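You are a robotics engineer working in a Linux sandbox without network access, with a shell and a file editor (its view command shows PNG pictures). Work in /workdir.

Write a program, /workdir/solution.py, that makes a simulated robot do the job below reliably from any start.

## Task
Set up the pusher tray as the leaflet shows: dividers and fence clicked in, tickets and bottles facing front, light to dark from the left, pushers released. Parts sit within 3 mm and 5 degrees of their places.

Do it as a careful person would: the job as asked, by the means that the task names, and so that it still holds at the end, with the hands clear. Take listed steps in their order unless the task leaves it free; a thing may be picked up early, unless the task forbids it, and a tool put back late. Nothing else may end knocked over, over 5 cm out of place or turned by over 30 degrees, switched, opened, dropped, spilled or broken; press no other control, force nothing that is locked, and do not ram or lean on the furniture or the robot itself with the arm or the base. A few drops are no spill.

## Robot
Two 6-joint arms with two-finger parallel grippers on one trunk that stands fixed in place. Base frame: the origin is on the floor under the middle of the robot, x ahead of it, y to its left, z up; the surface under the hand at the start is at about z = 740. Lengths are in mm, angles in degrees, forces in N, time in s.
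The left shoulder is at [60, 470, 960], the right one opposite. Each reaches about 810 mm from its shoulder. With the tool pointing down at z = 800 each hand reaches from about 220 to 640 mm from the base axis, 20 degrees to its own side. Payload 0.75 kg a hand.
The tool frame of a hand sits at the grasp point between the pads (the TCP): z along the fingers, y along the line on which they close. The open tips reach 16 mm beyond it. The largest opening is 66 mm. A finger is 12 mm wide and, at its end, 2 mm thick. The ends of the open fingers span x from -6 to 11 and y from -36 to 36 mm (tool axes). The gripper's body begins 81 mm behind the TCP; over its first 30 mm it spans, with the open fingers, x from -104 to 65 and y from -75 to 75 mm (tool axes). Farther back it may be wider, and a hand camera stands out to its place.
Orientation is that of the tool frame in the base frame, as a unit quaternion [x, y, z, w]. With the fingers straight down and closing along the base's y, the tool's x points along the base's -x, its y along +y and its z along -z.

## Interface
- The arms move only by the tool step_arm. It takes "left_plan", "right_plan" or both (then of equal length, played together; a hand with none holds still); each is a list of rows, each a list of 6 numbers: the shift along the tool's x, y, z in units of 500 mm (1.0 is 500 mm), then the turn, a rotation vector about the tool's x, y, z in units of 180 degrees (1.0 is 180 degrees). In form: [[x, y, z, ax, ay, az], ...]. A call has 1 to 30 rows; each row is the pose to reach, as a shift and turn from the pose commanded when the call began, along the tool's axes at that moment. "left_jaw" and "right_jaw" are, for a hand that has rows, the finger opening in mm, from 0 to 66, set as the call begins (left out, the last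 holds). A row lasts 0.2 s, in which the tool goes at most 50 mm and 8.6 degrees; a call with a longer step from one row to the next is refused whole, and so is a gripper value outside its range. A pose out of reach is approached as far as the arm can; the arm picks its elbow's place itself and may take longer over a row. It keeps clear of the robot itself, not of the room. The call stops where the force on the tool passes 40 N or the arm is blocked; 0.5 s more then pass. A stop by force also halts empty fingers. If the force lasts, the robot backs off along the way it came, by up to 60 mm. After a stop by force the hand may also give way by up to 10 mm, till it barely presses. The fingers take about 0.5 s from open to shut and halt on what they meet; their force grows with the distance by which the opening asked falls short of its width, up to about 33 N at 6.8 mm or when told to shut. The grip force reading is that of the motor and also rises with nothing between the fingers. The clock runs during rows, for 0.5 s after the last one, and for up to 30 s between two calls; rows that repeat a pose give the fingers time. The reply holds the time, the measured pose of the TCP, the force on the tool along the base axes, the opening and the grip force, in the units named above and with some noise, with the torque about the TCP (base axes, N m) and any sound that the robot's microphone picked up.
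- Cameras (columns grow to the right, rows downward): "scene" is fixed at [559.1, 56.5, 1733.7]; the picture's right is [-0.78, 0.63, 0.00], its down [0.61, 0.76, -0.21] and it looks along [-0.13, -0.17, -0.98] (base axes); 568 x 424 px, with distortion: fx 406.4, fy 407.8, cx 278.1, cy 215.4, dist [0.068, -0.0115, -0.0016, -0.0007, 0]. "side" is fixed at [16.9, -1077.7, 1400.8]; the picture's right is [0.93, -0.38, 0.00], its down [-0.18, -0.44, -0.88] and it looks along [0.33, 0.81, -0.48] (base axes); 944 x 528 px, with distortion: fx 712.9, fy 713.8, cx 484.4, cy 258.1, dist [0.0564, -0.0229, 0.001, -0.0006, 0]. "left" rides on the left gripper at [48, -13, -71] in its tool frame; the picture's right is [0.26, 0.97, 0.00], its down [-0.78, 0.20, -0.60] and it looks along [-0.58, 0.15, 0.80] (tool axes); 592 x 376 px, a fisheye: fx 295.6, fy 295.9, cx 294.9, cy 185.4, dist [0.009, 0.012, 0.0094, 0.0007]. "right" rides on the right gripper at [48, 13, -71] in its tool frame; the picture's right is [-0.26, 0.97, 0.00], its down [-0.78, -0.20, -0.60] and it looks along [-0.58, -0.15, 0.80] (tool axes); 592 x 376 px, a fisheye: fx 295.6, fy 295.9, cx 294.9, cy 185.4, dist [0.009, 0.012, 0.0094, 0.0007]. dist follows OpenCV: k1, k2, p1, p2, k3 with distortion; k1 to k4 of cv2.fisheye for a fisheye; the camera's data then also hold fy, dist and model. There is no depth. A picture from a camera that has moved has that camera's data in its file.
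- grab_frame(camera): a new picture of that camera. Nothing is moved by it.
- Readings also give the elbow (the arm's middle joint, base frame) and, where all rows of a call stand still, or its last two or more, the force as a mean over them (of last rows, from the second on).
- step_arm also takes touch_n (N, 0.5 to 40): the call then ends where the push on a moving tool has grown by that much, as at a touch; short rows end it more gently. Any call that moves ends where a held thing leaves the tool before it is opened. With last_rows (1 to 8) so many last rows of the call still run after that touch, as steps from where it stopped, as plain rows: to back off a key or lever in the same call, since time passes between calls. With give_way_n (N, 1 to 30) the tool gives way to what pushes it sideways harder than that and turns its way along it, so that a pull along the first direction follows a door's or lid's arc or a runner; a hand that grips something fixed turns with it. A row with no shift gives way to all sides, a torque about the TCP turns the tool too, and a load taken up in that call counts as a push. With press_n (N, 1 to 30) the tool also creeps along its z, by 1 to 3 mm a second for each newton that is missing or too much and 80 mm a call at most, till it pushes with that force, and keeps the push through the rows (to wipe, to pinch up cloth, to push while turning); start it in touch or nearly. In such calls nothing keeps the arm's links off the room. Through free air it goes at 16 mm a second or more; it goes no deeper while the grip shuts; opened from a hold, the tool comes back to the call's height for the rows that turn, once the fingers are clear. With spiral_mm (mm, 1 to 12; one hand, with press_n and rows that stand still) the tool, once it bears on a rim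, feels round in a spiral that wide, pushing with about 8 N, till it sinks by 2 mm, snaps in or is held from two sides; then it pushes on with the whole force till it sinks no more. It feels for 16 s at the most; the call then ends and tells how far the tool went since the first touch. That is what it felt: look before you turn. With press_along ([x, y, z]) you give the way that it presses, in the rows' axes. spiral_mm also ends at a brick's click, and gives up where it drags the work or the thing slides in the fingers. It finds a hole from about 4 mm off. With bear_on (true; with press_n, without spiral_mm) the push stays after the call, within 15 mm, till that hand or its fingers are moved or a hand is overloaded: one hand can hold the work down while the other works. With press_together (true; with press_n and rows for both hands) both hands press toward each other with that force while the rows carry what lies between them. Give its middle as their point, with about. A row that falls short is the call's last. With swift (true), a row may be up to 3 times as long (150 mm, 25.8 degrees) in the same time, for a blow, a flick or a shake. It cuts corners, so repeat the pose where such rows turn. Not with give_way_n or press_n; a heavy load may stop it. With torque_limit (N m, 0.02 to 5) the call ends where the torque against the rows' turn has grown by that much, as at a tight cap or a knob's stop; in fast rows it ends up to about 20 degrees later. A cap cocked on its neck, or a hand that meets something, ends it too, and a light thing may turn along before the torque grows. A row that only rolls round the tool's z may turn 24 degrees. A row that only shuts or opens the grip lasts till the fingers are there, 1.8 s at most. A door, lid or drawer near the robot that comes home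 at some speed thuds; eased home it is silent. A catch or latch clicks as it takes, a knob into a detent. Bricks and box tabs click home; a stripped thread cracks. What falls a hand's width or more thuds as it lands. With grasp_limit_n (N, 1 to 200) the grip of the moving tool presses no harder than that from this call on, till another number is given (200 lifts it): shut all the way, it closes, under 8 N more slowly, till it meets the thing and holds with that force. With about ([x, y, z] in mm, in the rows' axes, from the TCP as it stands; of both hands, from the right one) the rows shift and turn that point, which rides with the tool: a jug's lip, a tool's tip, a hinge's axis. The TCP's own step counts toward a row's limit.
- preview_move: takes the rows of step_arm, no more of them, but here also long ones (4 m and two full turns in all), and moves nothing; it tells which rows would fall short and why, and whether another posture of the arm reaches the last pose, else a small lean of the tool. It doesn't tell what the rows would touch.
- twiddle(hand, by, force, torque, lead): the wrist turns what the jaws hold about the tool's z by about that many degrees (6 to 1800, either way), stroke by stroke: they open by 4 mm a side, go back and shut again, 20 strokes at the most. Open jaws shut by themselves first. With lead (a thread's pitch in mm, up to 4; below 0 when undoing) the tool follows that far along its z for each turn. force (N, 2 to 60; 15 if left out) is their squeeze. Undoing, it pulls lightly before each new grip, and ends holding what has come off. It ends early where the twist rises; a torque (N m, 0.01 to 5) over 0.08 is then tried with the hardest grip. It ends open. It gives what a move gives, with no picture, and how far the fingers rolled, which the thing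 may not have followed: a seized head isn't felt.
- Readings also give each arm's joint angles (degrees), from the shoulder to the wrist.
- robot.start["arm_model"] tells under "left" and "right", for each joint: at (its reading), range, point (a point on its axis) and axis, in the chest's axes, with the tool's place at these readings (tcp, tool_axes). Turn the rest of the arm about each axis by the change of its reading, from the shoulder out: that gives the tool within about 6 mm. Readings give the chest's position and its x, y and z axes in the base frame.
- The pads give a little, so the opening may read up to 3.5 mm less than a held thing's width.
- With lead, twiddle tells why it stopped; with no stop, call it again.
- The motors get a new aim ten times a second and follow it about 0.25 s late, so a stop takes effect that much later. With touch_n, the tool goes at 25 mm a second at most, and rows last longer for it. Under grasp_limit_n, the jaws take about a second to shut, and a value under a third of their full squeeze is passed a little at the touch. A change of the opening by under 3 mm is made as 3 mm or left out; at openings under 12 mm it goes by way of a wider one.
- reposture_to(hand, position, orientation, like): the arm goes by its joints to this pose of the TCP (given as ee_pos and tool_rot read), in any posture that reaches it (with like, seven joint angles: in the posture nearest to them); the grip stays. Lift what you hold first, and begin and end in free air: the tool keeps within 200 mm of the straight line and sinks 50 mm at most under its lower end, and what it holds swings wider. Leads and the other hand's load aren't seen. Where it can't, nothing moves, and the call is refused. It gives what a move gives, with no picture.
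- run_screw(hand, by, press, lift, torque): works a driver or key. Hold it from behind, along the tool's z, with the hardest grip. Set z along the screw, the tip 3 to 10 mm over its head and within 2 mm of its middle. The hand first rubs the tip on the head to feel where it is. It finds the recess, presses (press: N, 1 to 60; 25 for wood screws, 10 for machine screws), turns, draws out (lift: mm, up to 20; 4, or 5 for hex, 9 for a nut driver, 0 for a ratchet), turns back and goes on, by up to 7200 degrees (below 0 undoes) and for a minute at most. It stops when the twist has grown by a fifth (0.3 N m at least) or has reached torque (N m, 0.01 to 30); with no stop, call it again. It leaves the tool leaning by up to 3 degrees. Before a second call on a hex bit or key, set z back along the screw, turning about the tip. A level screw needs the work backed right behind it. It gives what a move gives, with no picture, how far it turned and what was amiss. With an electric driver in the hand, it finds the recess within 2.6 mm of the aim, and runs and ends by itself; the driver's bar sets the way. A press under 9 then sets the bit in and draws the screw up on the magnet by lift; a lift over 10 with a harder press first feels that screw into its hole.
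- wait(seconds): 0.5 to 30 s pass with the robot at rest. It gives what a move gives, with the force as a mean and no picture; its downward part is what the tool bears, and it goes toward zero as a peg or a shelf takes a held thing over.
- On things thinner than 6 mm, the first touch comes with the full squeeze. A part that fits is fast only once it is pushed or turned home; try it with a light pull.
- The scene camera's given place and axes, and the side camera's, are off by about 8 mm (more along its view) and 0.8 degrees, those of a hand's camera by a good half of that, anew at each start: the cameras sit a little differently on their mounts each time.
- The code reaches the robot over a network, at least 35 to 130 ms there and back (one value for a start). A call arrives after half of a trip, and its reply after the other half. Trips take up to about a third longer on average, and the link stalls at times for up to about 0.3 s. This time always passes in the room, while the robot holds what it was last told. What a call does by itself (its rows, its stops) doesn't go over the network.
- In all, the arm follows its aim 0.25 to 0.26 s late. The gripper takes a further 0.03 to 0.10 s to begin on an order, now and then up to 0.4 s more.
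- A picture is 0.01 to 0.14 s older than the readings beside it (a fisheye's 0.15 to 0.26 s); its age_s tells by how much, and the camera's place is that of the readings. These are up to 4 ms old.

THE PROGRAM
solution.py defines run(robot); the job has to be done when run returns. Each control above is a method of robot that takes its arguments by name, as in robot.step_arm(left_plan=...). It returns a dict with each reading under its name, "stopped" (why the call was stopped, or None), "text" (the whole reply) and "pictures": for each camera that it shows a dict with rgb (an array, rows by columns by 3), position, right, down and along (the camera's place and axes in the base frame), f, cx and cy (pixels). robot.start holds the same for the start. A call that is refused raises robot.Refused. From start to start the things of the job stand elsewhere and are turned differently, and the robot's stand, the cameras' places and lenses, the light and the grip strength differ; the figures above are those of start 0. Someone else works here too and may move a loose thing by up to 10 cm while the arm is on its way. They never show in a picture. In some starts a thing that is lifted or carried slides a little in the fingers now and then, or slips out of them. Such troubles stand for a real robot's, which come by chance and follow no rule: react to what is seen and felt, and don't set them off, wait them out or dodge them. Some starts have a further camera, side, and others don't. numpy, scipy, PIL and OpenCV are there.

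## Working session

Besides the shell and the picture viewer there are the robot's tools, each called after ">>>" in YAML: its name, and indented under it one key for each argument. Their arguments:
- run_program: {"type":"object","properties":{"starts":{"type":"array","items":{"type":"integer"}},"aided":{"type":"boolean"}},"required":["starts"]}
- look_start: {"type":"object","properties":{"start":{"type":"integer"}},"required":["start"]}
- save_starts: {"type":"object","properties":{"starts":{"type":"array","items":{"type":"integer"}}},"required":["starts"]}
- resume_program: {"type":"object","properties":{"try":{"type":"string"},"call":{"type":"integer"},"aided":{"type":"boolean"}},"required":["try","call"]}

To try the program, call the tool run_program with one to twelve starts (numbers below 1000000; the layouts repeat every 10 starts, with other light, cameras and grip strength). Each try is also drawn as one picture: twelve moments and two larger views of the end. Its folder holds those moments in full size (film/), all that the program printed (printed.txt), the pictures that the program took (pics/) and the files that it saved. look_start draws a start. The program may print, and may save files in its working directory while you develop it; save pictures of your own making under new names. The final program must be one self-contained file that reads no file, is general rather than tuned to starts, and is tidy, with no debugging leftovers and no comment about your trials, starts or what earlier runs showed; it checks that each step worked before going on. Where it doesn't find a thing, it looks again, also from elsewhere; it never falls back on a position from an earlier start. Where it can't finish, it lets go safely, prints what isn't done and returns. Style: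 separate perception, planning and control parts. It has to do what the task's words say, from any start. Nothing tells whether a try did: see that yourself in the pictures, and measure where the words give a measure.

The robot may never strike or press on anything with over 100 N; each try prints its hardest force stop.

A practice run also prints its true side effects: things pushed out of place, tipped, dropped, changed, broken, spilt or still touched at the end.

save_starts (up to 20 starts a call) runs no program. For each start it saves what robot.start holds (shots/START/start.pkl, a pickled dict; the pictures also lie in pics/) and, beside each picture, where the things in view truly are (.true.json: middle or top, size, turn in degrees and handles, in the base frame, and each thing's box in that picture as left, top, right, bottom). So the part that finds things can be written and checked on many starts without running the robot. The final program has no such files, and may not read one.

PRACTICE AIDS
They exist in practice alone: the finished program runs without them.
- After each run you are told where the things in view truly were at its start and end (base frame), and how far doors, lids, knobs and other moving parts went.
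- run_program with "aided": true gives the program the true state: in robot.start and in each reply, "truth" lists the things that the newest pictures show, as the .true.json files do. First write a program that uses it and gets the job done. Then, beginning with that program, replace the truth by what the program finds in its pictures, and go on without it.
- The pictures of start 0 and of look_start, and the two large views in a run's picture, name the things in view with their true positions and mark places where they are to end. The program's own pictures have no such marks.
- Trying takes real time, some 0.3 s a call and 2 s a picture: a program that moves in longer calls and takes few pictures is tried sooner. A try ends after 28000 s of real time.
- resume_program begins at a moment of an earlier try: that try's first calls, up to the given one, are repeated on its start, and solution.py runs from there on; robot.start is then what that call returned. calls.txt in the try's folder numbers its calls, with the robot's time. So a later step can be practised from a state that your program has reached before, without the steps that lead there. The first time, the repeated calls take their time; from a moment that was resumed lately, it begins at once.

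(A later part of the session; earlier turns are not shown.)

```bash
cd /workdir && cat src/i_job.py
```

```text
# ======================================================================================
# Control: the job
# ======================================================================================

PAD = shift(2.7, 0, 8)      # the middle of the pads, in the tool's frame
# Where a part is aimed at each try, along and across itself.
TRIES = ((0, 0), (0, 0), (-2.5, 0), (2.5, 0), (0, -2), (0, 2), (-6, 0), (0, 0), (6, 0))
MOST_TROUBLES = 14


class Job:
    """Carries out the leaflet's steps, checking each one."""

    def __init__(self, robot):
        self.robot = robot
        self.hands = [Hand(robot, side) for side in ("left", "right")]
        self.scene = None
        self.out = []       # the hands that are out over the table
        self.stocked = self.inspected = False
        self.troubles = 0

    # ---------------------------------------------------------------- getting ready

    def calibrate_camera(self, hand):
        """Learn the place of a hand's camera from pictures of its fingers."""
        best = 0.0
        for heading in (0, 35, -25):
            hand.settle_in(pointing(450, hand.sign * 330, 1130, hand.sign * heading, 60))
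            shots = []
            for opening in (WIDE, 30.0):
                hand.grip(opening)
                shots.append((hand.look(masked=False), hand.opening))
            mount, share = calibrate_mount(hand.side, shots)
            if share > best:
                hand.mount, best = mount, share
            if best > 0.7:
                break
        hand.move(parking(hand), jaw=WIDE)

    def find_tray(self):
        view = View(self.robot.grab_frame(camera="scene")["pictures"]["scene"])
        guess = likely_places([view], TRAY, shift(400, -50, TABLE), (200, 200), np.arange(-48, 49, 4), 1, 5.0, 1.2)
        return upright(locate([view], TRAY, guess[0][0], (10, 10, 10, 1, 1, 4), reach=3).pose, TABLE)

    def calibrate(self):
        """Learn the errors of the cameras and arms, and the tray's place, from pictures of the tray."""
        for hand in self.hands:
            self.calibrate_camera(hand)
        sightings, rough = [], self.find_tray()
        tray = rough
        for used, hand in enumerate(self.hands, 1):
            seen, self.out = 0, [hand]
            for tool in overview_poses(hand, carry(tray, (0, 0, TRAY_TOP)), 9):
                hand.move(tool)
                view, guess = hand.look(), tray
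                if seen < 2:
                    half = 60 + 50 * self.troubles
                    guess = likely_places([view], TRAY, tray, (half, half), np.arange(-half, half + 1, 15) / 5, 1,
                                          4.0, 4.0)[0][0]
                fit = locate([view], TRAY, guess, (15, 15, 15, 4, 4, 4), reach=20)
                if fit.share > 0.75 - 0.1 * min(self.troubles, 2):
                    seen += 1
                    sightings.append((hand, hand.angles, inverse(hand.tool) @ fit.pose))
                    links, tray = calibrate_arms(self.hands[:used], sightings, rough)
                    for each in links:
                        each.links = links[each]
            hand.move(parking(hand))
            if seen < 4:
                raise Trouble("the %s camera does not find the tray" % hand.side)
        if not self.troubles and norm((self.find_tray() - rough)[:2, 3]) > 8:
            raise Trouble("the tray has been moved")
        self.scene, self.out = Scene(tray), []

    def scan(self, hand, variant):
        """Pictures of a hand's half of the table."""
        self.use(hand)
        views = []
        for tool in survey_poses(hand, variant):
            self.travel(hand, tool, jaw=WIDE)
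            views.append(hand.look())
        return views

    def survey(self):
        """Find all parts and tell their shades."""
        views = {hand: [] for hand in self.hands}
        for variant in range(2 * self.troubles, 2 * self.troubles + 2):
            for hand in self.hands:
                views[hand] += self.scan(hand, variant)
            missing = self.scene.take_stock([(views[hand], *HALVES[hand.side]) for hand in self.hands])
            if not missing and self.scene.sort_shades(sum(views.values(), [])):
                self.stocked = True
                return
        raise Trouble("not all parts were made out: " + (", ".join(missing) or "their shades"))

    # ---------------------------------------------------------------- moving about

    def use(self, *hands):
        """Make way for the given hands."""
        for other in self.out:
            if other not in hands:
                self.travel(other, parking(other))
        self.out = list(hands)

    def travel(self, hand, end, jaw=None, room=14.0):
        route = plan_route(hand, hand.tool, end, extent(hand, jaw), self.scene.solids(hand.load), room)
        for goal in route:
            hand.move(goal, pace=22.0 if hand.load else 35.0, jaw=jaw if goal is end else None)

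    def step_back(self, hand, tool):
        """Look with open fingers at what lies under a pose of the tool."""
        self.travel(hand, standoff(hand, tool, gripper_points(WIDE), self.scene.solids()), jaw=WIDE)
        return hand.look()

    def overview(self, point, count=5):
        """Pictures of a point from several sides."""
        for hand in sorted(self.hands, key=lambda each: norm(each.links.shoulder - point)):
            views = []
            for tool in overview_poses(hand, point, count):
                self.use(hand)
                self.travel(hand, tool, jaw=WIDE)
                views.append(hand.look())
            if views:
                break
        return views

    # ---------------------------------------------------------------- picking

    def identify(self, thing):
        """Have a square look at a thing's front or back."""
        hand, tool = plan_reading(self.hands, self.scene, thing) or (None, None)
        views = []
        if hand:
            self.use(hand)
            self.travel(hand, tool, jaw=WIDE)
            views = [hand.look()]
            self.measure(views, thing, 12)
        self.scene.identify(views, thing)

    def measure(self, views, thing, reach):
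        """Bring the pose of a loose thing up to date."""
        size = reach / 3
        fit = self.scene.measure(views, thing, (size, size, 1.5, 0.5, 0.5, size * (2 if thing.shape is BOTTLE else 0.8)),
                                 reach)
        if fit.share < 0.35:
            thing.lose()
            raise Trouble("the %s is not where it was" % thing)
        thing.pose = fit.pose

    def pick(self, transfer):
        """Take hold of a thing and lift it."""
        hand, thing, grasp = transfer.hand, transfer.thing, transfer.grasp
        self.use(hand)
        views = [self.step_back(hand, thing.pose @ grasp.tool)]
        self.measure(views, thing, 12)
        for other in self.scene.loose():
            if other is not thing and norm(other.middle - thing.middle) < 170 and self.scene.is_gone(views, other):
                other.lose()
                raise Trouble("the %s is not where it was" % other)
        hand.grip(min(grasp.jaw + 18, WIDE), 1)
        self.travel(hand, shift(z=34) @ thing.pose @ grasp.tool, room=1.0)
        self.measure(views + [hand.look()], thing, 5)
        hand.move(shift(z=22) @ thing.pose @ grasp.tool, pace=6.0, jaw=max(grasp.jaw, 16.0))
        hand.move(thing.pose @ grasp.tool, pace=6.0, within=2.0)
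        if grasp.by_edges:
            hand.move(shift(z=-8) @ thing.pose @ grasp.tool, pace=2.5, free=False)
        thing.tried.append((hand, grasp.tool))
        self.close_on(transfer, thing.pose)
        hand.move(shift(z=25) @ hand.tool, pace=7.0)

    def close_on(self, transfer, refuge):
        """Shut the fingers on a thing, which can be set down at the given pose if need be."""
        hand, thing, grasp = transfer.hand, transfer.thing, transfer.grasp
        held = grasp.squared(inverse(thing.pose) @ hand.tool)
        hand.grip(0.0, 8 if grasp.by_edges else 5, grasp_limit_n=10.0 if grasp.by_edges else 200.0)
        if hand.opening < (grasp.jaw - 22 if grasp.by_edges else EMPTY):
            raise Trouble("the %s hand has missed the %s" % (hand.side, thing))
        hand.load, hand.grasp, hand.refuge = thing, held, (refuge, grasp.jaw)

    def hand_over(self, transfer):
        """Hold a thing out to the other hand, which takes it by its top."""
        scene, giver, thing, onward = self.scene, transfer.hand, transfer.thing, transfer.onward
        taker, views = onward.hand, []
        self.travel(giver, scene.tray @ transfer.place @ giver.grasp)
        thing.pose, scene.holder = giver.tool @ inverse(giver.grasp), gripper_solids(giver.tool, giver.opening)
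        self.use(taker, giver)
        for back, jaw, reach in ((75, WIDE, 16), (32, 34.0, 8)):
            self.travel(taker, within_reach(taker, thing.pose @ onward.grasp.tool @ shift(z=-back)), jaw, 1.0)
            views.append(taker.look())
            fit = scene.measure(views, thing, (3, 3, 3, 2, 2, 2), reach)
            thing.pose = fit.pose if fit.share > 0.45 else thing.pose
        taker.move(thing.pose @ onward.grasp.tool, pace=5.0, jaw=24.0, within=2.0)
        self.close_on(onward, scene.tray @ onward.place)
        giver.load = None
        giver.grip(transfer.grasp.jaw)
        giver.move(giver.tool @ shift(z=-50), pace=7.0)
        scene.holder = gripper_solids(taker.tool, taker.opening)
        self.use(taker)
        scene.holder = []

    def look_at_load(self, hand):
        """Measure how a bottle or a ticket sits in the fingers; gives the picture, with the load masked."""
        view, thing, best = hand.look(), hand.load, None
        for size, reach in ((1, 8), (3, 20)) if thing.shape in LABELS else ():
            if best is None or best.share < 0.7:
                spread = (2 * size, 0.4, 2 * size, 0.4, 1.5 * size ** 1.5, 2.0 * size if thing.shape is BOTTLE else 0.4)
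                fit = locate([view], thing.shape, hand.tool @ inverse(hand.grasp), spread, (), reach, hand.tool @ PAD)
                best = fit if best is None or fit.share > best.share + 0.1 else best
        if best and best.share > 0.6:
            hand.grasp = inverse(best.pose) @ hand.tool
        thing.pose = hand.tool @ inverse(hand.grasp)
        view.hide(thing.shape.screens(thing.pose))
        return view

    # ---------------------------------------------------------------- placing

    def sight_tray(self, views, load=None):
        """The tray's pose as a hand finds it from where it is."""
        for chosen in (views, views[-1:]):
            fit = self.scene.measure_tray(chosen, load)
            if fit.share > 0.55:
                return fit.pose
        if fit.share < 0.3 and fit.looked_for > 120:
            raise Trouble("the tray is not where it was")
        return self.scene.tray

    def put(self, transfer, for_good):
        """Carry the held thing to its slot, lower it in and let go."""
        hand, thing, slot, place = transfer.hand, transfer.thing, transfer.slot, transfer.place
        tray = self.scene.tray
        if thing.shape is BOTTLE:
            self.travel(hand, within_reach(hand, tray @ slot.hover(30) @ place @ hand.grasp))
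        else:
            self.travel(hand, standoff(hand, tray @ slot.hover() @ place @ hand.grasp, extent(hand),
                                       self.scene.solids(thing), 30.0))
        views = [self.look_at_load(hand)]
        tray = self.sight_tray(views, thing)
        if thing.shape is not BOTTLE:
            self.travel(hand, within_reach(hand, tray @ slot.hover(20) @ place @ hand.grasp))
        highest = 0.0
        for along, across in TRIES:
            aim = place @ (shift(0, along) if thing.shape is BOTTLE else shift(along, across))
            hand.move(tray @ slot.hover(11) @ aim @ hand.grasp, pace=5.0)
            views.append(self.look_at_load(hand))
            tray = self.sight_tray(views[-2:], thing)
            excess = self.lower(hand, slot, tray, aim @ hand.grasp)
            # A part that has slid down in the fingers stops too high; it is in if it sinks lower than at other tries.
            if self.click_in(hand) if for_good and slot.clicks else excess < np.clip(highest - 3.5, slot.play, 14):
                break
            highest = max(highest, excess)
            hand.move(at_height(hand.tool, (tray @ slot.hover(16) @ place @ hand.grasp)[2, 3]), pace=5.0)
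        else:
            raise Trouble("the %s does not go in" % thing)
        hand.refuge, thing.tried = (self.scene.tray @ place, transfer.grasp.jaw), []
        thing.slot = slot if for_good else None
        self.check_placed(self.let_go(hand), thing)

    def lower(self, hand, slot, tray, tool):
        """Lower the held thing toward a pose of the tool in the tray; tells by how much it stops too high."""
        goal, inside = tray @ tool, tray @ slot.hover(-8) @ tool
        hand.heard = ""
        hand.move(tray @ slot.hover(4) @ tool, pace=3.0)
        if not slot.clicks:
            hand.move(inside, pace=2.5, free=False)
        if slot.clicks or hand.tool[2, 3] < inside[2, 3] + 3.8:
            if slot.behind:
                hand.move(tray @ shift(slot.behind, 0, 5) @ tool, pace=6.0)
                hand.move(tray @ shift(0, 0, 4) @ tool, pace=4.0, free=False)
            hand.move(shift(z=0.8) @ goal, pace=2.2, free=False)
        hand.press(3.0 if slot.clicks else 1.5)
        return hand.tool[2, 3] - goal[2, 3]

    def click_in(self, hand):
        """Press harder and harder on a rail; tells whether it was heard to snap in."""
        for force in (8.0, 14.0, 20.0, 25.0):
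            if "snap" not in hand.heard:
                hand.press(force)
        return "snap" in hand.heard

    def set_down(self, hand):
        """Set the held thing down at its refuge and let go."""
        thing, place = hand.load, hand.refuge[0]
        if norm((hand.tool - place @ hand.grasp)[:3, 3]) > 6:
            self.travel(hand, shift(z=28) @ place @ hand.grasp)
            self.look_at_load(hand)
            hand.move(shift(z=18) @ place @ hand.grasp, pace=5.0, within=1.5)
            hand.move(shift(z=0.5) @ place @ hand.grasp, pace=2.5, free=False)
            hand.press(1.5)
        self.measure([self.let_go(hand)], thing, 12)

    def let_go(self, hand):
        """Open the fingers on a thing that has reached its refuge, and draw back; gives a picture of it."""
        hand.press(0.0, hold=1)
        thing, hand.load, tool = hand.load, None, hand.tool
        thing.pose, jaw = hand.refuge
        hand.grip(jaw)
        hand.move(shift(z=34) @ hand.tool, pace=7.0)
        return self.step_back(hand, tool)

    def check_placed(self, view, thing):
        """See that a thing sits in the tray where it is known to be; if it doesn't, it counts as loose."""
        tray, place = self.sight_tray([view]), inverse(self.scene.tray) @ thing.pose
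        if thing.slot and thing.shape not in LABELS:
            return
        spread = {TICKET: (3, 1.5, 3, 1, 5, 1), BOTTLE: (3, 2, 1, 1, 1, 3)}.get(thing.shape, (3, 1, 1, 0.5, 0.5, 0.5))
        fit = self.scene.measure([view], thing, spread, guess=tray @ place)
        if fit.share < 0.3 and fit.looked_for > 20:
            thing.lose()
            raise Trouble("the %s is not where it was put" % thing)
        if thing.shape is TICKET and (abs(fit.x[4]) > 6 or fit.x[2] > 3):
            thing.pose, thing.slot = self.scene.tray @ inverse(tray) @ fit.pose, None
            raise Trouble("the %s sits askew" % thing)

    def advance(self):
        """Make the next move toward filling the tray."""
        wanted = open_slots(self.scene)[0].shape
        for thing in self.scene.loose(wanted):
            if thing.stands and thing.mixed:
                return self.identify(thing)
        transfer, goal = choose_transfer(self.hands, self.scene)
        if goal and not transfer.thing.faced:
            return self.identify(transfer.thing)
        while transfer:
            self.pick(transfer)
            if transfer.onward:
                self.hand_over(transfer)
                transfer = transfer.onward
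            if transfer.slot is None:
                transfer.hand.refuge = (self.scene.tray @ transfer.place, transfer.grasp.jaw)
                return self.set_down(transfer.hand)
            self.put(transfer, transfer.slot is goal)
            transfer = goal not in (None, transfer.slot) and plan_transfer(self.hands, self.scene, transfer.thing, goal)

    def release(self, lane):
        """Draw a pusher off its catch, lead it up to the bottles and let it go."""
        hand, lean, first, x, last = plan_release(self.hands, self.scene, lane)
        self.use(hand)
        grasp = pusher_grasp(PUSHER_PARKED, lane, first, lean)
        tray = self.sight_tray([self.step_back(hand, self.scene.tray @ grasp)])
        hand.grip(pusher_jaw(lean) + 4, 1)
        self.travel(hand, within_reach(hand, shift(z=62) @ tray @ grasp))
        hand.move(shift(z=20) @ tray @ grasp, pace=10.0)
        hand.move(tray @ grasp, pace=5.0)
        hand.grip(0.0, 6, grasp_limit_n=15.0)
        if 24 < hand.opening < 40:
            held = shift(*(hand.tool - tray @ grasp)[:3, 3])
            hand.move(*(held @ tray @ pusher_grasp(*values, lean) for values in
                        np.linspace((PUSHER_PARKED, lane, first), (x, lane, last), 4)[1:]), pace=5.0, free=False)
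        hand.grip(pusher_jaw(lean))
        hand.move(within_reach(hand, tray @ shift(8, 0, 20) @ inverse(tray) @ hand.tool), pace=5.0)
        hand.move(within_reach(hand, shift(z=45) @ hand.tool), pace=10.0)
        if self.scene.pusher_share([self.step_back(hand, tray @ grasp)], lane) > 0.6:
            raise Trouble("a pusher is still drawn back")
        self.scene.note_release(lane)

    def inspect(self):
        """Look over the finished tray."""
        self.scene.review(self.overview(carry(self.scene.tray, (-30, 0, TRAY_TOP)), 4))
        self.inspected = not self.scene.lost()

    # ---------------------------------------------------------------- after a mishap

    def free_hand(self, hand):
        """Put down what a hand still holds, and lift the hand clear; gives the place where it was."""
        thing = hand.load
        if thing and hand.opening > EMPTY:
            try:
                if hand.tool[2, 3] < (hand.refuge[0] @ hand.grasp)[2, 3] - 6:
                    hand.move(shift(z=20) @ hand.tool, pace=5.0)
                self.set_down(hand)
            except Trouble:
                pass
        if hand.load:
            thing.pose, hand.load = hand.tool @ inverse(hand.grasp), None
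            thing.lose()
        place = hand.tool[:3, 3]
        if place[2] < OVER_ALL or len(self.out) > 1:
            hand.grip(min(hand.opening + 8, WIDE))
            hand.move(within_reach(hand, hand.tool @ shift(z=-40) if place[2] > OVER_ALL else shift(z=30) @ hand.tool),
                      pace=8.0)
            hand.move(within_reach(hand, at_height(hand.tool, max(OVER_ALL, hand.tool[2, 3]))), pace=15.0)
        hand.move(parking(hand), jaw=WIDE)
        hand.settle_in(parking(hand))
        return place

    def look_again(self, place):
        """Look over the surroundings of a place, and search for all that is lost: near by, then everywhere."""
        scene = self.scene
        views = self.overview(np.r_[place[:2], TABLE + 20])
        scene.review(views)
        for thing in scene.lost():
            if norm(thing.middle[:2] - place[:2]) > 80:
                views = views[-5:] + self.overview(np.r_[thing.middle[:2], TABLE + 20])
            scene.find_again(views, thing, thing.middle[:2], (140, 140))
        for hand in self.hands:
            if scene.lost():
                views = self.scan(hand, self.troubles)
                scene.review(views)
                for thing in scene.lost():
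                    scene.find_again(views, thing, *HALVES[hand.side])
        if scene.lost():
            raise Trouble("the %s cannot be found" % scene.lost()[0])

    def free_hands(self):
        """Bring both hands back empty, first the one that holds nothing; gives the place where one of them was."""
        place = None
        if self.scene:
            self.scene.holder = []
        for hand in sorted(self.out, key=lambda each: bool(each.load)):
            place = self.free_hand(hand)
            self.out.remove(hand)
        return place

    def recover(self):
        place = self.free_hands()
        if self.stocked:
            lost = self.scene.lost()
            self.look_again(lost[0].middle if lost else self.scene.tray[:3, 3] if place is None else place)

    # ---------------------------------------------------------------- the whole

    def step(self):
        """Do the next thing that is to be done; tells whether there was one."""
        if self.scene is None:
            self.calibrate()
        elif not self.stocked:
            self.survey()
        elif self.scene.lost():
            self.look_again(self.scene.lost()[0].middle)
        elif open_slots(self.scene):
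            self.advance()
        elif self.scene.parked:
            self.release(self.scene.parked[0])
        elif not self.inspected:
            self.inspect()
        else:
            self.use()
            return False
        return True

    def carry_out(self):
        trouble = None
        while self.troubles <= MOST_TROUBLES:
            try:
                if trouble:
                    self.recover()
                    trouble = None
                if not self.step():
                    return
            except (Trouble, self.robot.Refused) as error:
                print("Trouble:", error)
                trouble, self.troubles = error, self.troubles + 1
        self.give_up()

    def give_up(self):
        try:
            self.free_hands()
        except (Trouble, self.robot.Refused) as error:
            print("The hand is not clear:", error)
        things, parked = (self.scene.things, self.scene.parked) if self.scene else ([], LANES)
        undone = [slot.name for slot in SLOTS if all(thing.slot is not slot for thing in things)]
        print("Not done:", ", ".join(undone + ["release of %d pushers" % len(parked)] * bool(parked)) or "last check")


def run(robot):
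    Job(robot).carry_out()
```

```bash
cd /workdir && cat src/g_plan.py
```

```text
# ======================================================================================
# Planning: places in the tray, grasps and routes
# ======================================================================================

class Slot:
    """A place in the tray's frame. A part is lowered into it from the height `rim`, `behind` mm behind it."""

    def __init__(self, name, shape, place, shade=None, rim=TRAY_TOP, behind=0.0):
        self.name, self.shape, self.place, self.shade, self.rim, self.behind = name, shape, place, shade, rim, behind
        self.clicks = shape in (DIVIDER, FENCE)
        self.play = 2.0 if self.clicks else 6.5     # a part that stops less than this too high is in

    def hover(self, over=8.0):
        """Shift from the place to where the part hangs before it is lowered."""
        return shift(self.behind, 0, self.rim + over - self.place[2, 3])


GROOVE_FLOOR, TICKET_FLOOR = 12.0, 6.0
ROWS = (-61.0, -33.0, -5.0)
DIVIDER_SLOTS = [Slot("divider %d" % (i + 1), DIVIDER, shift(17, y, GROOVE_FLOOR))
                 for i, y in enumerate((78, 26, -26, -78))]
FENCE_SLOT = Slot("fence", FENCE, flat_pose(-77.3, 0, GROOVE_FLOOR, -90))
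TICKET_SLOTS = [Slot(shade + " ticket", TICKET, flat_pose(-99.3, lane, TICKET_FLOOR, -90), shade)
                for shade, lane in zip(SHADES, LANES)]
BOTTLE_SLOTS = [Slot("%s bottle %d" % (shade, i + 1), BOTTLE, shift(row, lane, TRAY_TOP), shade, 50.0, 14.0)
                for i, row in enumerate(ROWS) for shade, lane in zip(SHADES, LANES)]
# In the leaflet's order. The dividers go in from the right, so that the left grooves can serve for a change of hands.
SLOTS = DIVIDER_SLOTS[::-1] + [FENCE_SLOT] + TICKET_SLOTS[::-1] + BOTTLE_SLOTS
STOPOVERS = DIVIDER_SLOTS + TICKET_SLOTS + [Slot("lane", BOTTLE, shift(42, lane, TRAY_TOP), rim=50.0) for lane in LANES]

# Height of the grasp point on each kind, and the opening of the fingers that leaves it free.
GRASP_HEIGHT = {DIVIDER: 36.0, FENCE: 45.0, TICKET: 45.0, BOTTLE: 93.0}
JAW = {DIVIDER: 16.0, FENCE: 16.0, TICKET: 10.0, BOTTLE: 34.0}
WIDE = 66.0
OVER_ALL = TABLE + 145      # from here up, the tool clears whatever stands on the table
BODY_BOXES = ((-36, -75, -111), (36, 75, -81)), ((36, -26, -92), (66, 26, -65)), ((-125, -45, -150), (-30, 45, -105))
BODY_POINTS = np.concatenate([hull_points(box_corners(*box), 14.0) for box in BODY_BOXES])
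FINGER_POINTS = np.concatenate([hull_points(hull, 5.0) for hull in FINGER_HULLS])


def gripper_points(opening):
    """Points on the fingers, the gripper's body, its camera and its bracket, in the tool's frame."""
    return np.concatenate([BODY_POINTS] + [finger_points(FINGER_POINTS, opening, side) for side in (1, -1)])


def gripper_solids(tool, opening):
    """Boxes that a gripper fills."""
    pieces = [finger_points(FINGER_POINTS[(FINGER_POINTS[:, 2] > back) & (FINGER_POINTS[:, 2] < front)], opening, side)
              for side in (1, -1) for back, front in ((-76, -38), (-42, -15), (-19, 3), (0, 18))]
    return [(tool, np.min(points, axis=0), np.max(points, axis=0)) for points in pieces + list(BODY_BOXES)]


def extent(hand, opening=None):
    """Points on a hand's gripper and on what it holds."""
    points = gripper_points(max(hand.opening, opening or 0))
    return np.concatenate([points, carry(inverse(hand.grasp), hand.load.shape.skin)]) if hand.load else points


def clearance(points, solids, enough=30.0):
    """The least distance of points from boxes, or less than zero if they are inside one."""
    least, first, last = enough, points.min(axis=0), points.max(axis=0)
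    for frame, low, high in solids:
        middle, half = carry(frame, (low + high) / 2), np.abs(frame[:3, :3]) @ (high - low) / 2
        if np.maximum(first - middle - half, middle - half - last).max() < least:
            local = (points - frame[:3, 3]) @ frame[:3, :3]
            beyond = np.maximum(low - local, local - high)
            deepest = np.maximum(np.maximum(beyond[:, 0], beyond[:, 1]), beyond[:, 2])
            near = deepest < least
            if near.any():
                least = min(least, (np.linalg.norm(np.maximum(beyond[near], 0), axis=1) + np.minimum(deepest[near], 0)).min())
    return least


def leg_clearance(hand, first, last, points, solids):
    """The clearance of points in the tool's frame on a hand's straight way between two poses."""
    start, end = (hand.posture(tool, -25.0) for tool in (first, last))
    if start is None or end is None:
        return -np.inf
    count = 2 + int(norm((last - first)[:3, 3]) / 12 + np.abs(end - start).max() / 6)
    return clearance(np.concatenate([carry(tool, points) for _, tool in hand.way(start, end, count)] +
                                    [carry(first, points)]), solids)


def heading_of(tool):
    """The way that the camera looks out from under the gripper."""
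    return np.degrees(np.arctan2(-tool[0, 1], tool[1, 1]))


def pitch_of(tool):
    return np.degrees(np.arctan2(-tool[2, 0], -tool[2, 2]))


class Grasp:
    """A pose of the tool in a thing's frame, with a cost and the opening that leaves the thing free.

    For a grasp `by_edges`, the fingertips go on down to what the thing lies on, and they squeeze gently.
    """

    def __init__(self, cost, tool, jaw, on_cap=False, by_edges=False):
        self.cost, self.tool, self.jaw, self.on_cap, self.by_edges = cost, tool, jaw, on_cap, by_edges

    def squared(self, tool):
        """The grasp that a pose of the tool becomes as the shutting fingers draw the thing into their middle."""
        closing = unit(tool[:3, 1] * (1, 1, 0)) if self.on_cap else self.tool[:3, 1]
        rotation = turn(np.degrees(np.cross(tool[:3, 1], closing))) @ tool[:3, :3]
        middle = np.zeros(3) if self.on_cap else self.tool[:3, 3]
        return pose(tool[:3, 3] - closing * (closing @ (tool[:3, 3] - middle)), rotation)


def top_grasps(shape):
    """Grasps of a thing that stands."""
    height, jaw = GRASP_HEIGHT[shape], JAW[shape]
    for pitch in range(0, 50, 5):
        cost = (pitch / 30) ** 2
        if shape is BOTTLE:
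            for heading in range(-180, 180, 10):
                yield Grasp(cost + (heading / 25) ** 2, pointing(0, 0, height, heading, pitch), jaw, True)
        else:
            for heading in (0, 180):
                for along in (0,) if shape is TICKET else (0, -10, -20, -30, 10, 20):
                    yield Grasp(cost + (along / 12) ** 2, spin(z=heading) @ pointing(along, 0, height, 0, pitch), jaw)


def slanted_grasps():
    """Grasps of a bottle that lies: by its body, or by its cap."""
    back = shift(-2.7, 0, -10)
    for pitch in (*range(-135, -20, 15), *range(30, 140, 15)):
        cost = ((abs(pitch) - 50) / 25) ** 2
        for heading, half in zip((0, 90, 180, 270), 2 * BOTTLE_HALF[::-1]):
            for height in (48, 36):
                yield Grasp(cost + (48 - height) / 12, pointing(0, 0, height, heading, pitch) @ back, 2 * half + 12)
        for heading in range(0, 360, 15):
            yield Grasp(cost + 4, pointing(0, 0, 78, heading, pitch) @ back, JAW[BOTTLE], True)


def flat_grasps(shape):
    """Grasps of a fallen rail or ticket that leave its top free: by its edges, or a ticket by its faces."""
    tip, top = shift(-FINGER_TIP_NEAR[0], 0, -17), shape.high[2]
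    if shape is TICKET:
        spots, across, width = [(0, 0, 12), (0, 0, 20)], 90, 2 * TICKET_HALF[0]
    else:
        spots, across, width = [(x, 0, top / 2) for x in (-60, -42, 42, 60)], 0, top
    for spot, face, flip, pitch in itertools.product(spots, (90, -90), (0, 180), range(0, 50, 10)):
        yield Grasp((pitch / 18) ** 2 + (spot[0] / 50) ** 2,
                    shift(*spot) @ spin(x=face) @ pointing(0, 0, 3, across + flip, pitch) @ tip, width + 14, by_edges=True)
    for angle, flip in itertools.product(range(75, 290, 15), (0, 180)) if shape is TICKET else ():
        yield Grasp(((abs(angle - 180) - 70) / 40) ** 2,
                    shift(z=17) @ spin(y=angle) @ pointing(0, 0, 26, flip), JAW[TICKET] + 4)


def strain(hand, tool):
    """A cost that grows as the arm nears its full stretch or the hand turns back on it; None beyond that."""
    toward = tool[:3, 3] - hand.links.shoulder
    twist = abs(wrap(heading_of(tool) - np.degrees(np.arctan2(toward[1], toward[0]))))
    stretch = hand.links.stretch(shift(z=35) @ tool)
    if twist > 140 or stretch > LONGEST_STRETCH + 10:
        return None
    return (max(stretch - 540, 0) / 25) ** 2 + (twist / 110) ** 4


def wrist_cost(hand, tool):
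    """A cost for a forearm that is rolled far or a wrist that is nearly straight."""
    roll, bend = hand.posture(tool)[3:5]
    return (roll / 60) ** 2 + (max(30 - bend, 0) / 12) ** 2


def crowding(room):
    """A cost for the room that is left round the gripper."""
    return (max(8 - room, 0) / 5) ** 2 + 20 * (room < 1)


def staleness(thing, hand, grasp):
    """A cost for trying again what has failed."""
    return 2.5 * sum(hand is other and norm(as_six(inverse(grasp.tool) @ tool)) < 9 for other, tool in thing.tried)


class Transfer:
    """A hand takes a thing by a grasp to a place in the tray's frame.

    That is in a slot, or in the air if the other hand takes it `onward` from there, or else on the table.
    """

    def __init__(self, cost, hand, thing, grasp, place, slot=None, onward=None):
        self.cost, self.hand, self.thing, self.grasp, self.place = cost, hand, thing, grasp, place
        self.slot, self.onward = slot, onward


def cheapest(transfers):
    return min(filter(None, transfers), key=lambda each: each.cost, default=None)


def direct_transfer(hands, scene, thing, start, slot, holder=()):
    """The best way for one hand to take a thing by its top from a pose to a slot, or None.

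    `holder` are the boxes of a gripper that holds the thing at first.
    """
    places = [slot.place] + [slot.place @ spin(z=180)] * (thing.shape in (DIVIDER, FENCE))
    options = []
    for hand, place, grasp in itertools.product(hands, places, top_grasps(thing.shape)):
        strains = [strain(hand, end @ grasp.tool) for end in (start, scene.tray @ place)]
        if None not in strains:
            cost = grasp.cost + sum(strains) + staleness(thing, hand, grasp)
            options.append(Transfer(cost, hand, thing, grasp, place, slot))
    solids, points, best = scene.solids(thing), gripper_points(JAW[thing.shape]), None
    for option in sorted(options, key=lambda each: each.cost):
        if best and option.cost > best.cost:
            break
        tool = option.grasp.tool
        ends = [start @ tool, scene.tray @ option.place @ tool]
        if option.hand.reaches(*ends, shift(z=35) @ ends[0], scene.tray @ slot.hover(20) @ option.place @ tool):
            option.cost += sum(crowding(clearance(carry(end, points), boxes))
                               for end, boxes in zip(ends, (solids + list(holder), solids)))
            best = cheapest([best, option])
    return best


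def access(hand, place, grasp, solids):
    """The cost of coming down to a thing's grasp, or None if the hand can't."""
    tool = place @ grasp.tool
    cost = strain(hand, tool)
    if cost is None or not hand.reaches(tool, shift(z=40) @ tool):
        return None
    points = carry(tool, gripper_points(grasp.jaw))
    room = clearance(np.concatenate([points + (0, 0, rise) for rise in (0, 20, 40, 70)]), solids)
    return cost + crowding(room) + wrist_cost(hand, tool) if room > 1 else None


def ways_to_take(hands, scene, thing, start, grasps):
    """The cost, hand and grasp of each way to take a fallen thing from above; best first."""
    solids, takes = scene.solids(thing), []
    for hand, grasp in itertools.product(hands, grasps):
        tool = start @ grasp.tool
        cost = access(hand, start, grasp, solids) if abs(tool[2, 1]) < 0.6 and tool[2, 2] < -0.45 else None
        if cost is not None:
            takes.append((grasp.cost + cost + (tool[2, 1] / 0.15) ** 2 + staleness(thing, hand, grasp), hand, grasp))
    return sorted(takes, key=lambda take: take[0])


def table_transfers(hands, scene, thing, start, rest):
    """Ways to take a lying bottle from a pose to a free spot of the table, where it rests as given; best first."""
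    solids = scene.solids(thing)
    takes = ways_to_take(hands, scene, thing, start,
                         [grasp for grasp in slanted_grasps() if (rest @ grasp.tool)[2, 2] < 0.01])
    spots = [shift(*spot, TABLE) for spot in scene.spots]
    options = []
    for spot, yaw in itertools.product(spots, range(0, 360, 20)):
        place = spot @ spin(z=yaw) @ rest
        if clearance(carry(place, thing.shape.skin), solids[1:]) > 25:
            way = norm(turn_vector(inverse(start) @ place)) / 90 + norm((spot - scene.tray)[:2, 3]) / 100
            options += [(cost + way, hand, grasp, place) for cost, hand, grasp in takes[:10]]
    ready = []
    for cost, hand, grasp, place in sorted(options, key=lambda option: option[0]):
        while ready and ready[0].cost < cost:
            yield ready.pop(0)
        last = access(hand, place, grasp, solids)
        if last is not None:
            ready.append(Transfer(cost + last, hand, thing, grasp, inverse(scene.tray) @ place))
            ready.sort(key=lambda each: each.cost)
    yield from ready


def plan_handover(hands, scene, thing):
    """The best way to stand a fallen rail or ticket in a slot: one hand lifts it, and the other takes its top."""
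    taken, options = [other.slot for other in scene.things], []
    slots = [slot for slot in SLOTS if slot.shape is thing.shape and slot not in taken]
    for cost, giver, grasp in ways_to_take(hands, scene, thing, thing.pose, list(flat_grasps(thing.shape)))[:12]:
        # In the air, the two tools lean toward each other from their shoulders.
        up, across = -unit(grasp.tool[:3, 2] + DOWN), giver.sign * unit(DOWN - grasp.tool[:3, 2])
        own = inverse(pose(thing.shape.middle, np.c_[np.cross(across, up), across, up]))
        takers = [hand for hand in hands if hand is not giver]
        for lean, slot in itertools.product((-10, 10, 30), slots):
            meeting = shift(370, 0, TABLE + 190) @ spin(y=-lean) @ own
            tool = meeting @ grasp.tool
            if giver.reaches(tool, tool @ shift(z=-50)):
                onward = direct_transfer(takers, scene, thing, meeting, slot, gripper_solids(tool, grasp.jaw - 8))
                if onward and onward.cost < 20:
                    total = cost + onward.cost + wrist_cost(giver, tool) + wrist_cost(onward.hand, meeting @ onward.grasp.tool)
                    options.append(Transfer(total, giver, thing, grasp, inverse(scene.tray) @ meeting, None, onward))
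    return cheapest(options)


def plan_righting(hands, scene, thing):
    """The next move that stands a fallen bottle up: at once, or after laying it where it is easier to grasp."""
    def standing_up(start):
        return next(table_transfers(hands, scene, thing, start, thing.shape.rests[0]), None)

    best = standing_up(thing.pose)
    if best is None or best.cost > 11:
        side = max((rest @ spin(z=flip) for rest in thing.shape.rests[1:] for flip in (0, 180)),
                   key=lambda rest: rest[2, :3] @ thing.pose[2, :3])
        tried = []
        for first in table_transfers(hands, scene, thing, thing.pose, side):
            place = scene.tray @ first.place
            if all(norm(turn_vector(inverse(place) @ other)) > 30 for other in tried):
                tried.append(place)
                second = standing_up(place)
                if second and second.cost < (best.cost - 3 if best else 11):
                    return first
    return best


def plan_transfer(hands, scene, thing, slot):
    """The next move that brings a thing to a slot: there at once, or to where it can be grasped anew."""
    best = direct_transfer(hands, scene, thing, thing.pose, slot)
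    taken = [slot] + [other.slot for other in scene.things]
    for stop in STOPOVERS if best is None or best.cost > 10 else ():
        if stop.shape is thing.shape and stop not in taken and norm((scene.tray @ stop.place - thing.pose)[:2, 3]) > 9:
            first = direct_transfer(hands, scene, thing, thing.pose, stop)
            second = first and direct_transfer(hands, scene, thing, scene.tray @ stop.place, slot)
            if second:
                first.cost += second.cost + 6
                best = cheapest([best, first])
    return best


def open_slots(scene):
    """The empty slots of the leaflet's present step; a lane is filled from the front."""
    empty = [slot for slot in SLOTS if all(thing.slot is not slot for thing in scene.things)]
    step = [slot for slot in empty if slot.shape is empty[0].shape]
    return [slot for i, slot in enumerate(step)
            if slot.shape is not BOTTLE or all(other.shade != slot.shade for other in step[:i])]


def choose_transfer(hands, scene):
    """The next move, and the slot that it leads toward, if any.

    What has fallen on the tray goes first, then what stands, the nearest first, and then what lies on the table.
    """
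    def recovery(things):
        transfer = cheapest((plan_righting if thing.shape is BOTTLE else plan_handover)(hands, scene, thing)
                            for thing in things if not thing.stands)
        if transfer:
            yield transfer, transfer.onward.slot if transfer.onward and transfer.onward.slot.clicks else None

    def filling(slot):
        goal = scene.tray @ slot.place
        options = [plan_transfer(hands, scene, thing, slot) for thing in scene.loose(slot.shape)
                   if thing.shade == slot.shade and thing.stands]
        if any(options):
            yield min(filter(None, options), key=lambda each: each.cost + norm((each.thing.pose - goal)[:2, 3]) / 25), slot

    slots = open_slots(scene)
    loose = scene.loose(slots[0].shape)
    for choice in itertools.chain(recovery(filter(scene.in_tray, loose)), *map(filling, slots), recovery(loose)):
        return choice
    raise Trouble("no hand can bring a part to the place of the " + slots[0].name)


def pusher_grasp(x, lane, pitch, lean):
    """Pose of the tool in the tray's frame that holds a pusher by its side edges, with its face at x."""
    return shift(x + PUSHER_THICK / 2, lane, TRAY_TOP + PUSHER_TOP - 6) @ spin(x=lean) @ \
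        pointing(0, 0, 0, 0, pitch) @ shift(-2.7, 0, -10)


def pusher_jaw(lean):
    """The opening of the fingers that leaves a pusher free."""
    return 2 * PUSHER_HALF + 7 + 0.2 * abs(lean)


def plan_release(hands, scene, lane):
    """Hand, lean, first pitch, and last place and pitch, to lead a pusher as near to its bottles as can be."""
    solids, options = scene.solids(without=lane), []
    for hand, size in itertools.product(hands, range(0, 30, 5)):
        lean = -hand.sign * size

        def room(x, pitch, spare):
            tool = scene.tray @ pusher_grasp(x, lane, pitch, lean)
            if not hand.reaches(tool, shift(z=20) @ tool):
                return -np.inf
            return clearance(carry(tool, gripper_points(pusher_jaw(lean) + spare)), solids)

        first = next((pitch for pitch in range(-5, 45, 5) if room(PUSHER_PARKED, pitch, 0) > -np.inf), None)
        if first is not None:
            x, last = next(((x, pitch) for x in range(16, 62, 3) for pitch in range(first, -15, -5)
                            if room(x, pitch, 0) > 2.5), (62, first))
            cost = x / 8 + (size / 14) ** 2 + ((first - last) / 15) ** 2 + crowding(room(PUSHER_PARKED, first, 4))
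            options.append((cost, hand, lean, first, x, last))
    if not options:
        raise Trouble("no hand reaches a pusher")
    return min(options, key=lambda option: option[0])[1:]


def within_reach(hand, goal):
    """The goal itself, or the nearest pose on the line through the shoulder that the hand reaches."""
    inward = unit((hand.links.shoulder - goal[:3, 3]) * (1, 1, 0))
    for step in sorted(range(-120, 300, 4), key=abs):
        near = shift(*(step * inward)) @ goal
        if hand.reaches(near, margin=2.0):
            return near
    raise Trouble("the %s hand cannot get near %s" % (hand.side, np.round(goal[:3, 3])))


def at_height(tool, height):
    return shift(z=height - tool[2, 3]) @ tool


def standoff(hand, tool, points, solids, up=75.0):
    """A clear pose behind and over the given one, from which the camera shows what lies under that."""
    back = turn((0, 0, heading_of(tool))) @ (-35 - 2 * pitch_of(tool), 0, 0)
    for rise in np.arange(up, 260, 12):
        post = within_reach(hand, shift(*back[:2], rise) @ tool)
        if clearance(carry(post, points), solids) > 16:
            break
    return post


def plan_route(hand, start, end, points, solids, room=14.0):
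    """Poses that lead to the end: straight, with that much room, or else up, across and down."""
    if leg_clearance(hand, start, end, points, solids) > room:
        return [end]
    lowest = min(start[2, 3], end[2, 3])
    for height in np.arange(lowest, lowest + 300, 10):
        corners = [within_reach(hand, at_height(tool, height)) if height > tool[2, 3] + 1 else tool
                   for tool in (start, end)]
        if leg_clearance(hand, *corners, points, solids) > 13:
            return [corner for corner in corners if corner is not start and corner is not end] + [end]
    raise Trouble("the %s hand has no clear way" % hand.side)


def parking(hand):
    return pointing(330, hand.sign * 400, 1060)


# The middle and the half size of the part of the table that each hand looks after.
HALVES = {"left": (np.array([440.0, 190.0]), (230, 220)), "right": (np.array([440.0, -270.0]), (230, 220))}


def survey_poses(hand, variant):
    """Poses from which a hand's camera shows its half of the table; each variant looks from elsewhere."""
    y = 190 if hand.side == "left" else -300
    poses = [pointing(200, y, 950), pointing(290, y, 1020, 0, -10), pointing(390, y, 1040, 0, -10),
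             pointing(490, y, 1020), pointing(360, y + hand.sign * 130, 1000, -90 * hand.sign)]
    ahead, inward, rise, roll = ((0, 0, 0, 0), (25, 60, 10, 20), (10, -50, -20, -20), (40, 110, -30, 0))[variant % 4]
    return [within_reach(hand, shift(ahead, -hand.sign * inward, rise) @ each @ spin(z=roll)) for each in poses]


def aimed(hand, target, bearing, slant, distance, roll=0.0):
    """Pose of the tool whose camera looks at a point from a distance, with the point clear of the fingers."""
    return pointing(*target, bearing, slant) @ spin(z=roll) @ shift(z=-distance) @ spin(y=20) @ pose(-hand.mount[:3, 3])


def plan_reading(hands, scene, thing):
    """A hand, and a pose from which it sees the front or the back of a thing squarely; None if there is none."""
    label, solids, screens, options = LABELS[thing.shape], scene.solids(), scene.screens(thing), []
    for hand, flip, aside, slant, distance in itertools.product(hands, (0, 180), (0, -30, 30, -55, 55), (30, 40, 50),
                                                                (160, 220)):
        place = thing.pose @ spin(z=flip)
        spots, inward = carry(place, label.spots.reshape(-1, 3)), -place[:3, :3] @ label.normal
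        tool = aimed(hand, spots.mean(axis=0), np.degrees(np.arctan2(inward[1], inward[0])) + aside, slant, distance)
        eye, cost = (tool @ hand.mount)[:3, 3], strain(hand, tool)
        if cost is not None and label.squareness(place, eye) > 0.4 and not hidden_by(screens, eye, spots).any():
            options.append((cost + distance / 100 - 5 * label.squareness(place, eye), hand, tool))
    return next(((hand, tool) for _, hand, tool in sorted(options, key=lambda option: option[0])
                 if hand.reaches(tool, margin=5.0) and clearance(carry(tool, gripper_points(WIDE)), solids) > 18), None)


def overview_poses(hand, target, count):
    """Poses that show a point from postures as unlike as can be, in a handy order."""
    toward = target - hand.links.shoulder
    ahead = np.degrees(np.arctan2(toward[1], toward[0]))
    tools, postures = [], []
    for bearing, slant, distance, roll in itertools.product(range(-40, 41, 20), (8, 25, 42), (230, 290),
                                                            range(-70, 71, 35)):
        tool = aimed(hand, target, ahead + bearing, slant, distance, roll)
        if tool[2, 3] > OVER_ALL and tool[0, 3] < 520 and tool[2, 2] < -0.8 and tool[0, 2] > -0.25:
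            if hand.reaches(tool, margin=15.0) and hand.posture(tool)[4] > 30:
                tools.append(tool)
                postures.append(hand.posture(tool) * (2, 1, 1, 1, 1, 0.6))
    if not tools:
        return []
    apart = np.linalg.norm(np.array(postures)[:, None] - np.array(postures), axis=2)
    chosen = [int(apart.sum(axis=1).argmin())]
    while len(chosen) < min(count, len(tools)):
        chosen.append(int(apart[:, chosen].min(axis=1).argmax()))
    order = [chosen.pop(0)]
    while chosen:
        order.append(chosen.pop(int(apart[order[-1], chosen].argmin())))
    return [tools[i] for i in order]
```

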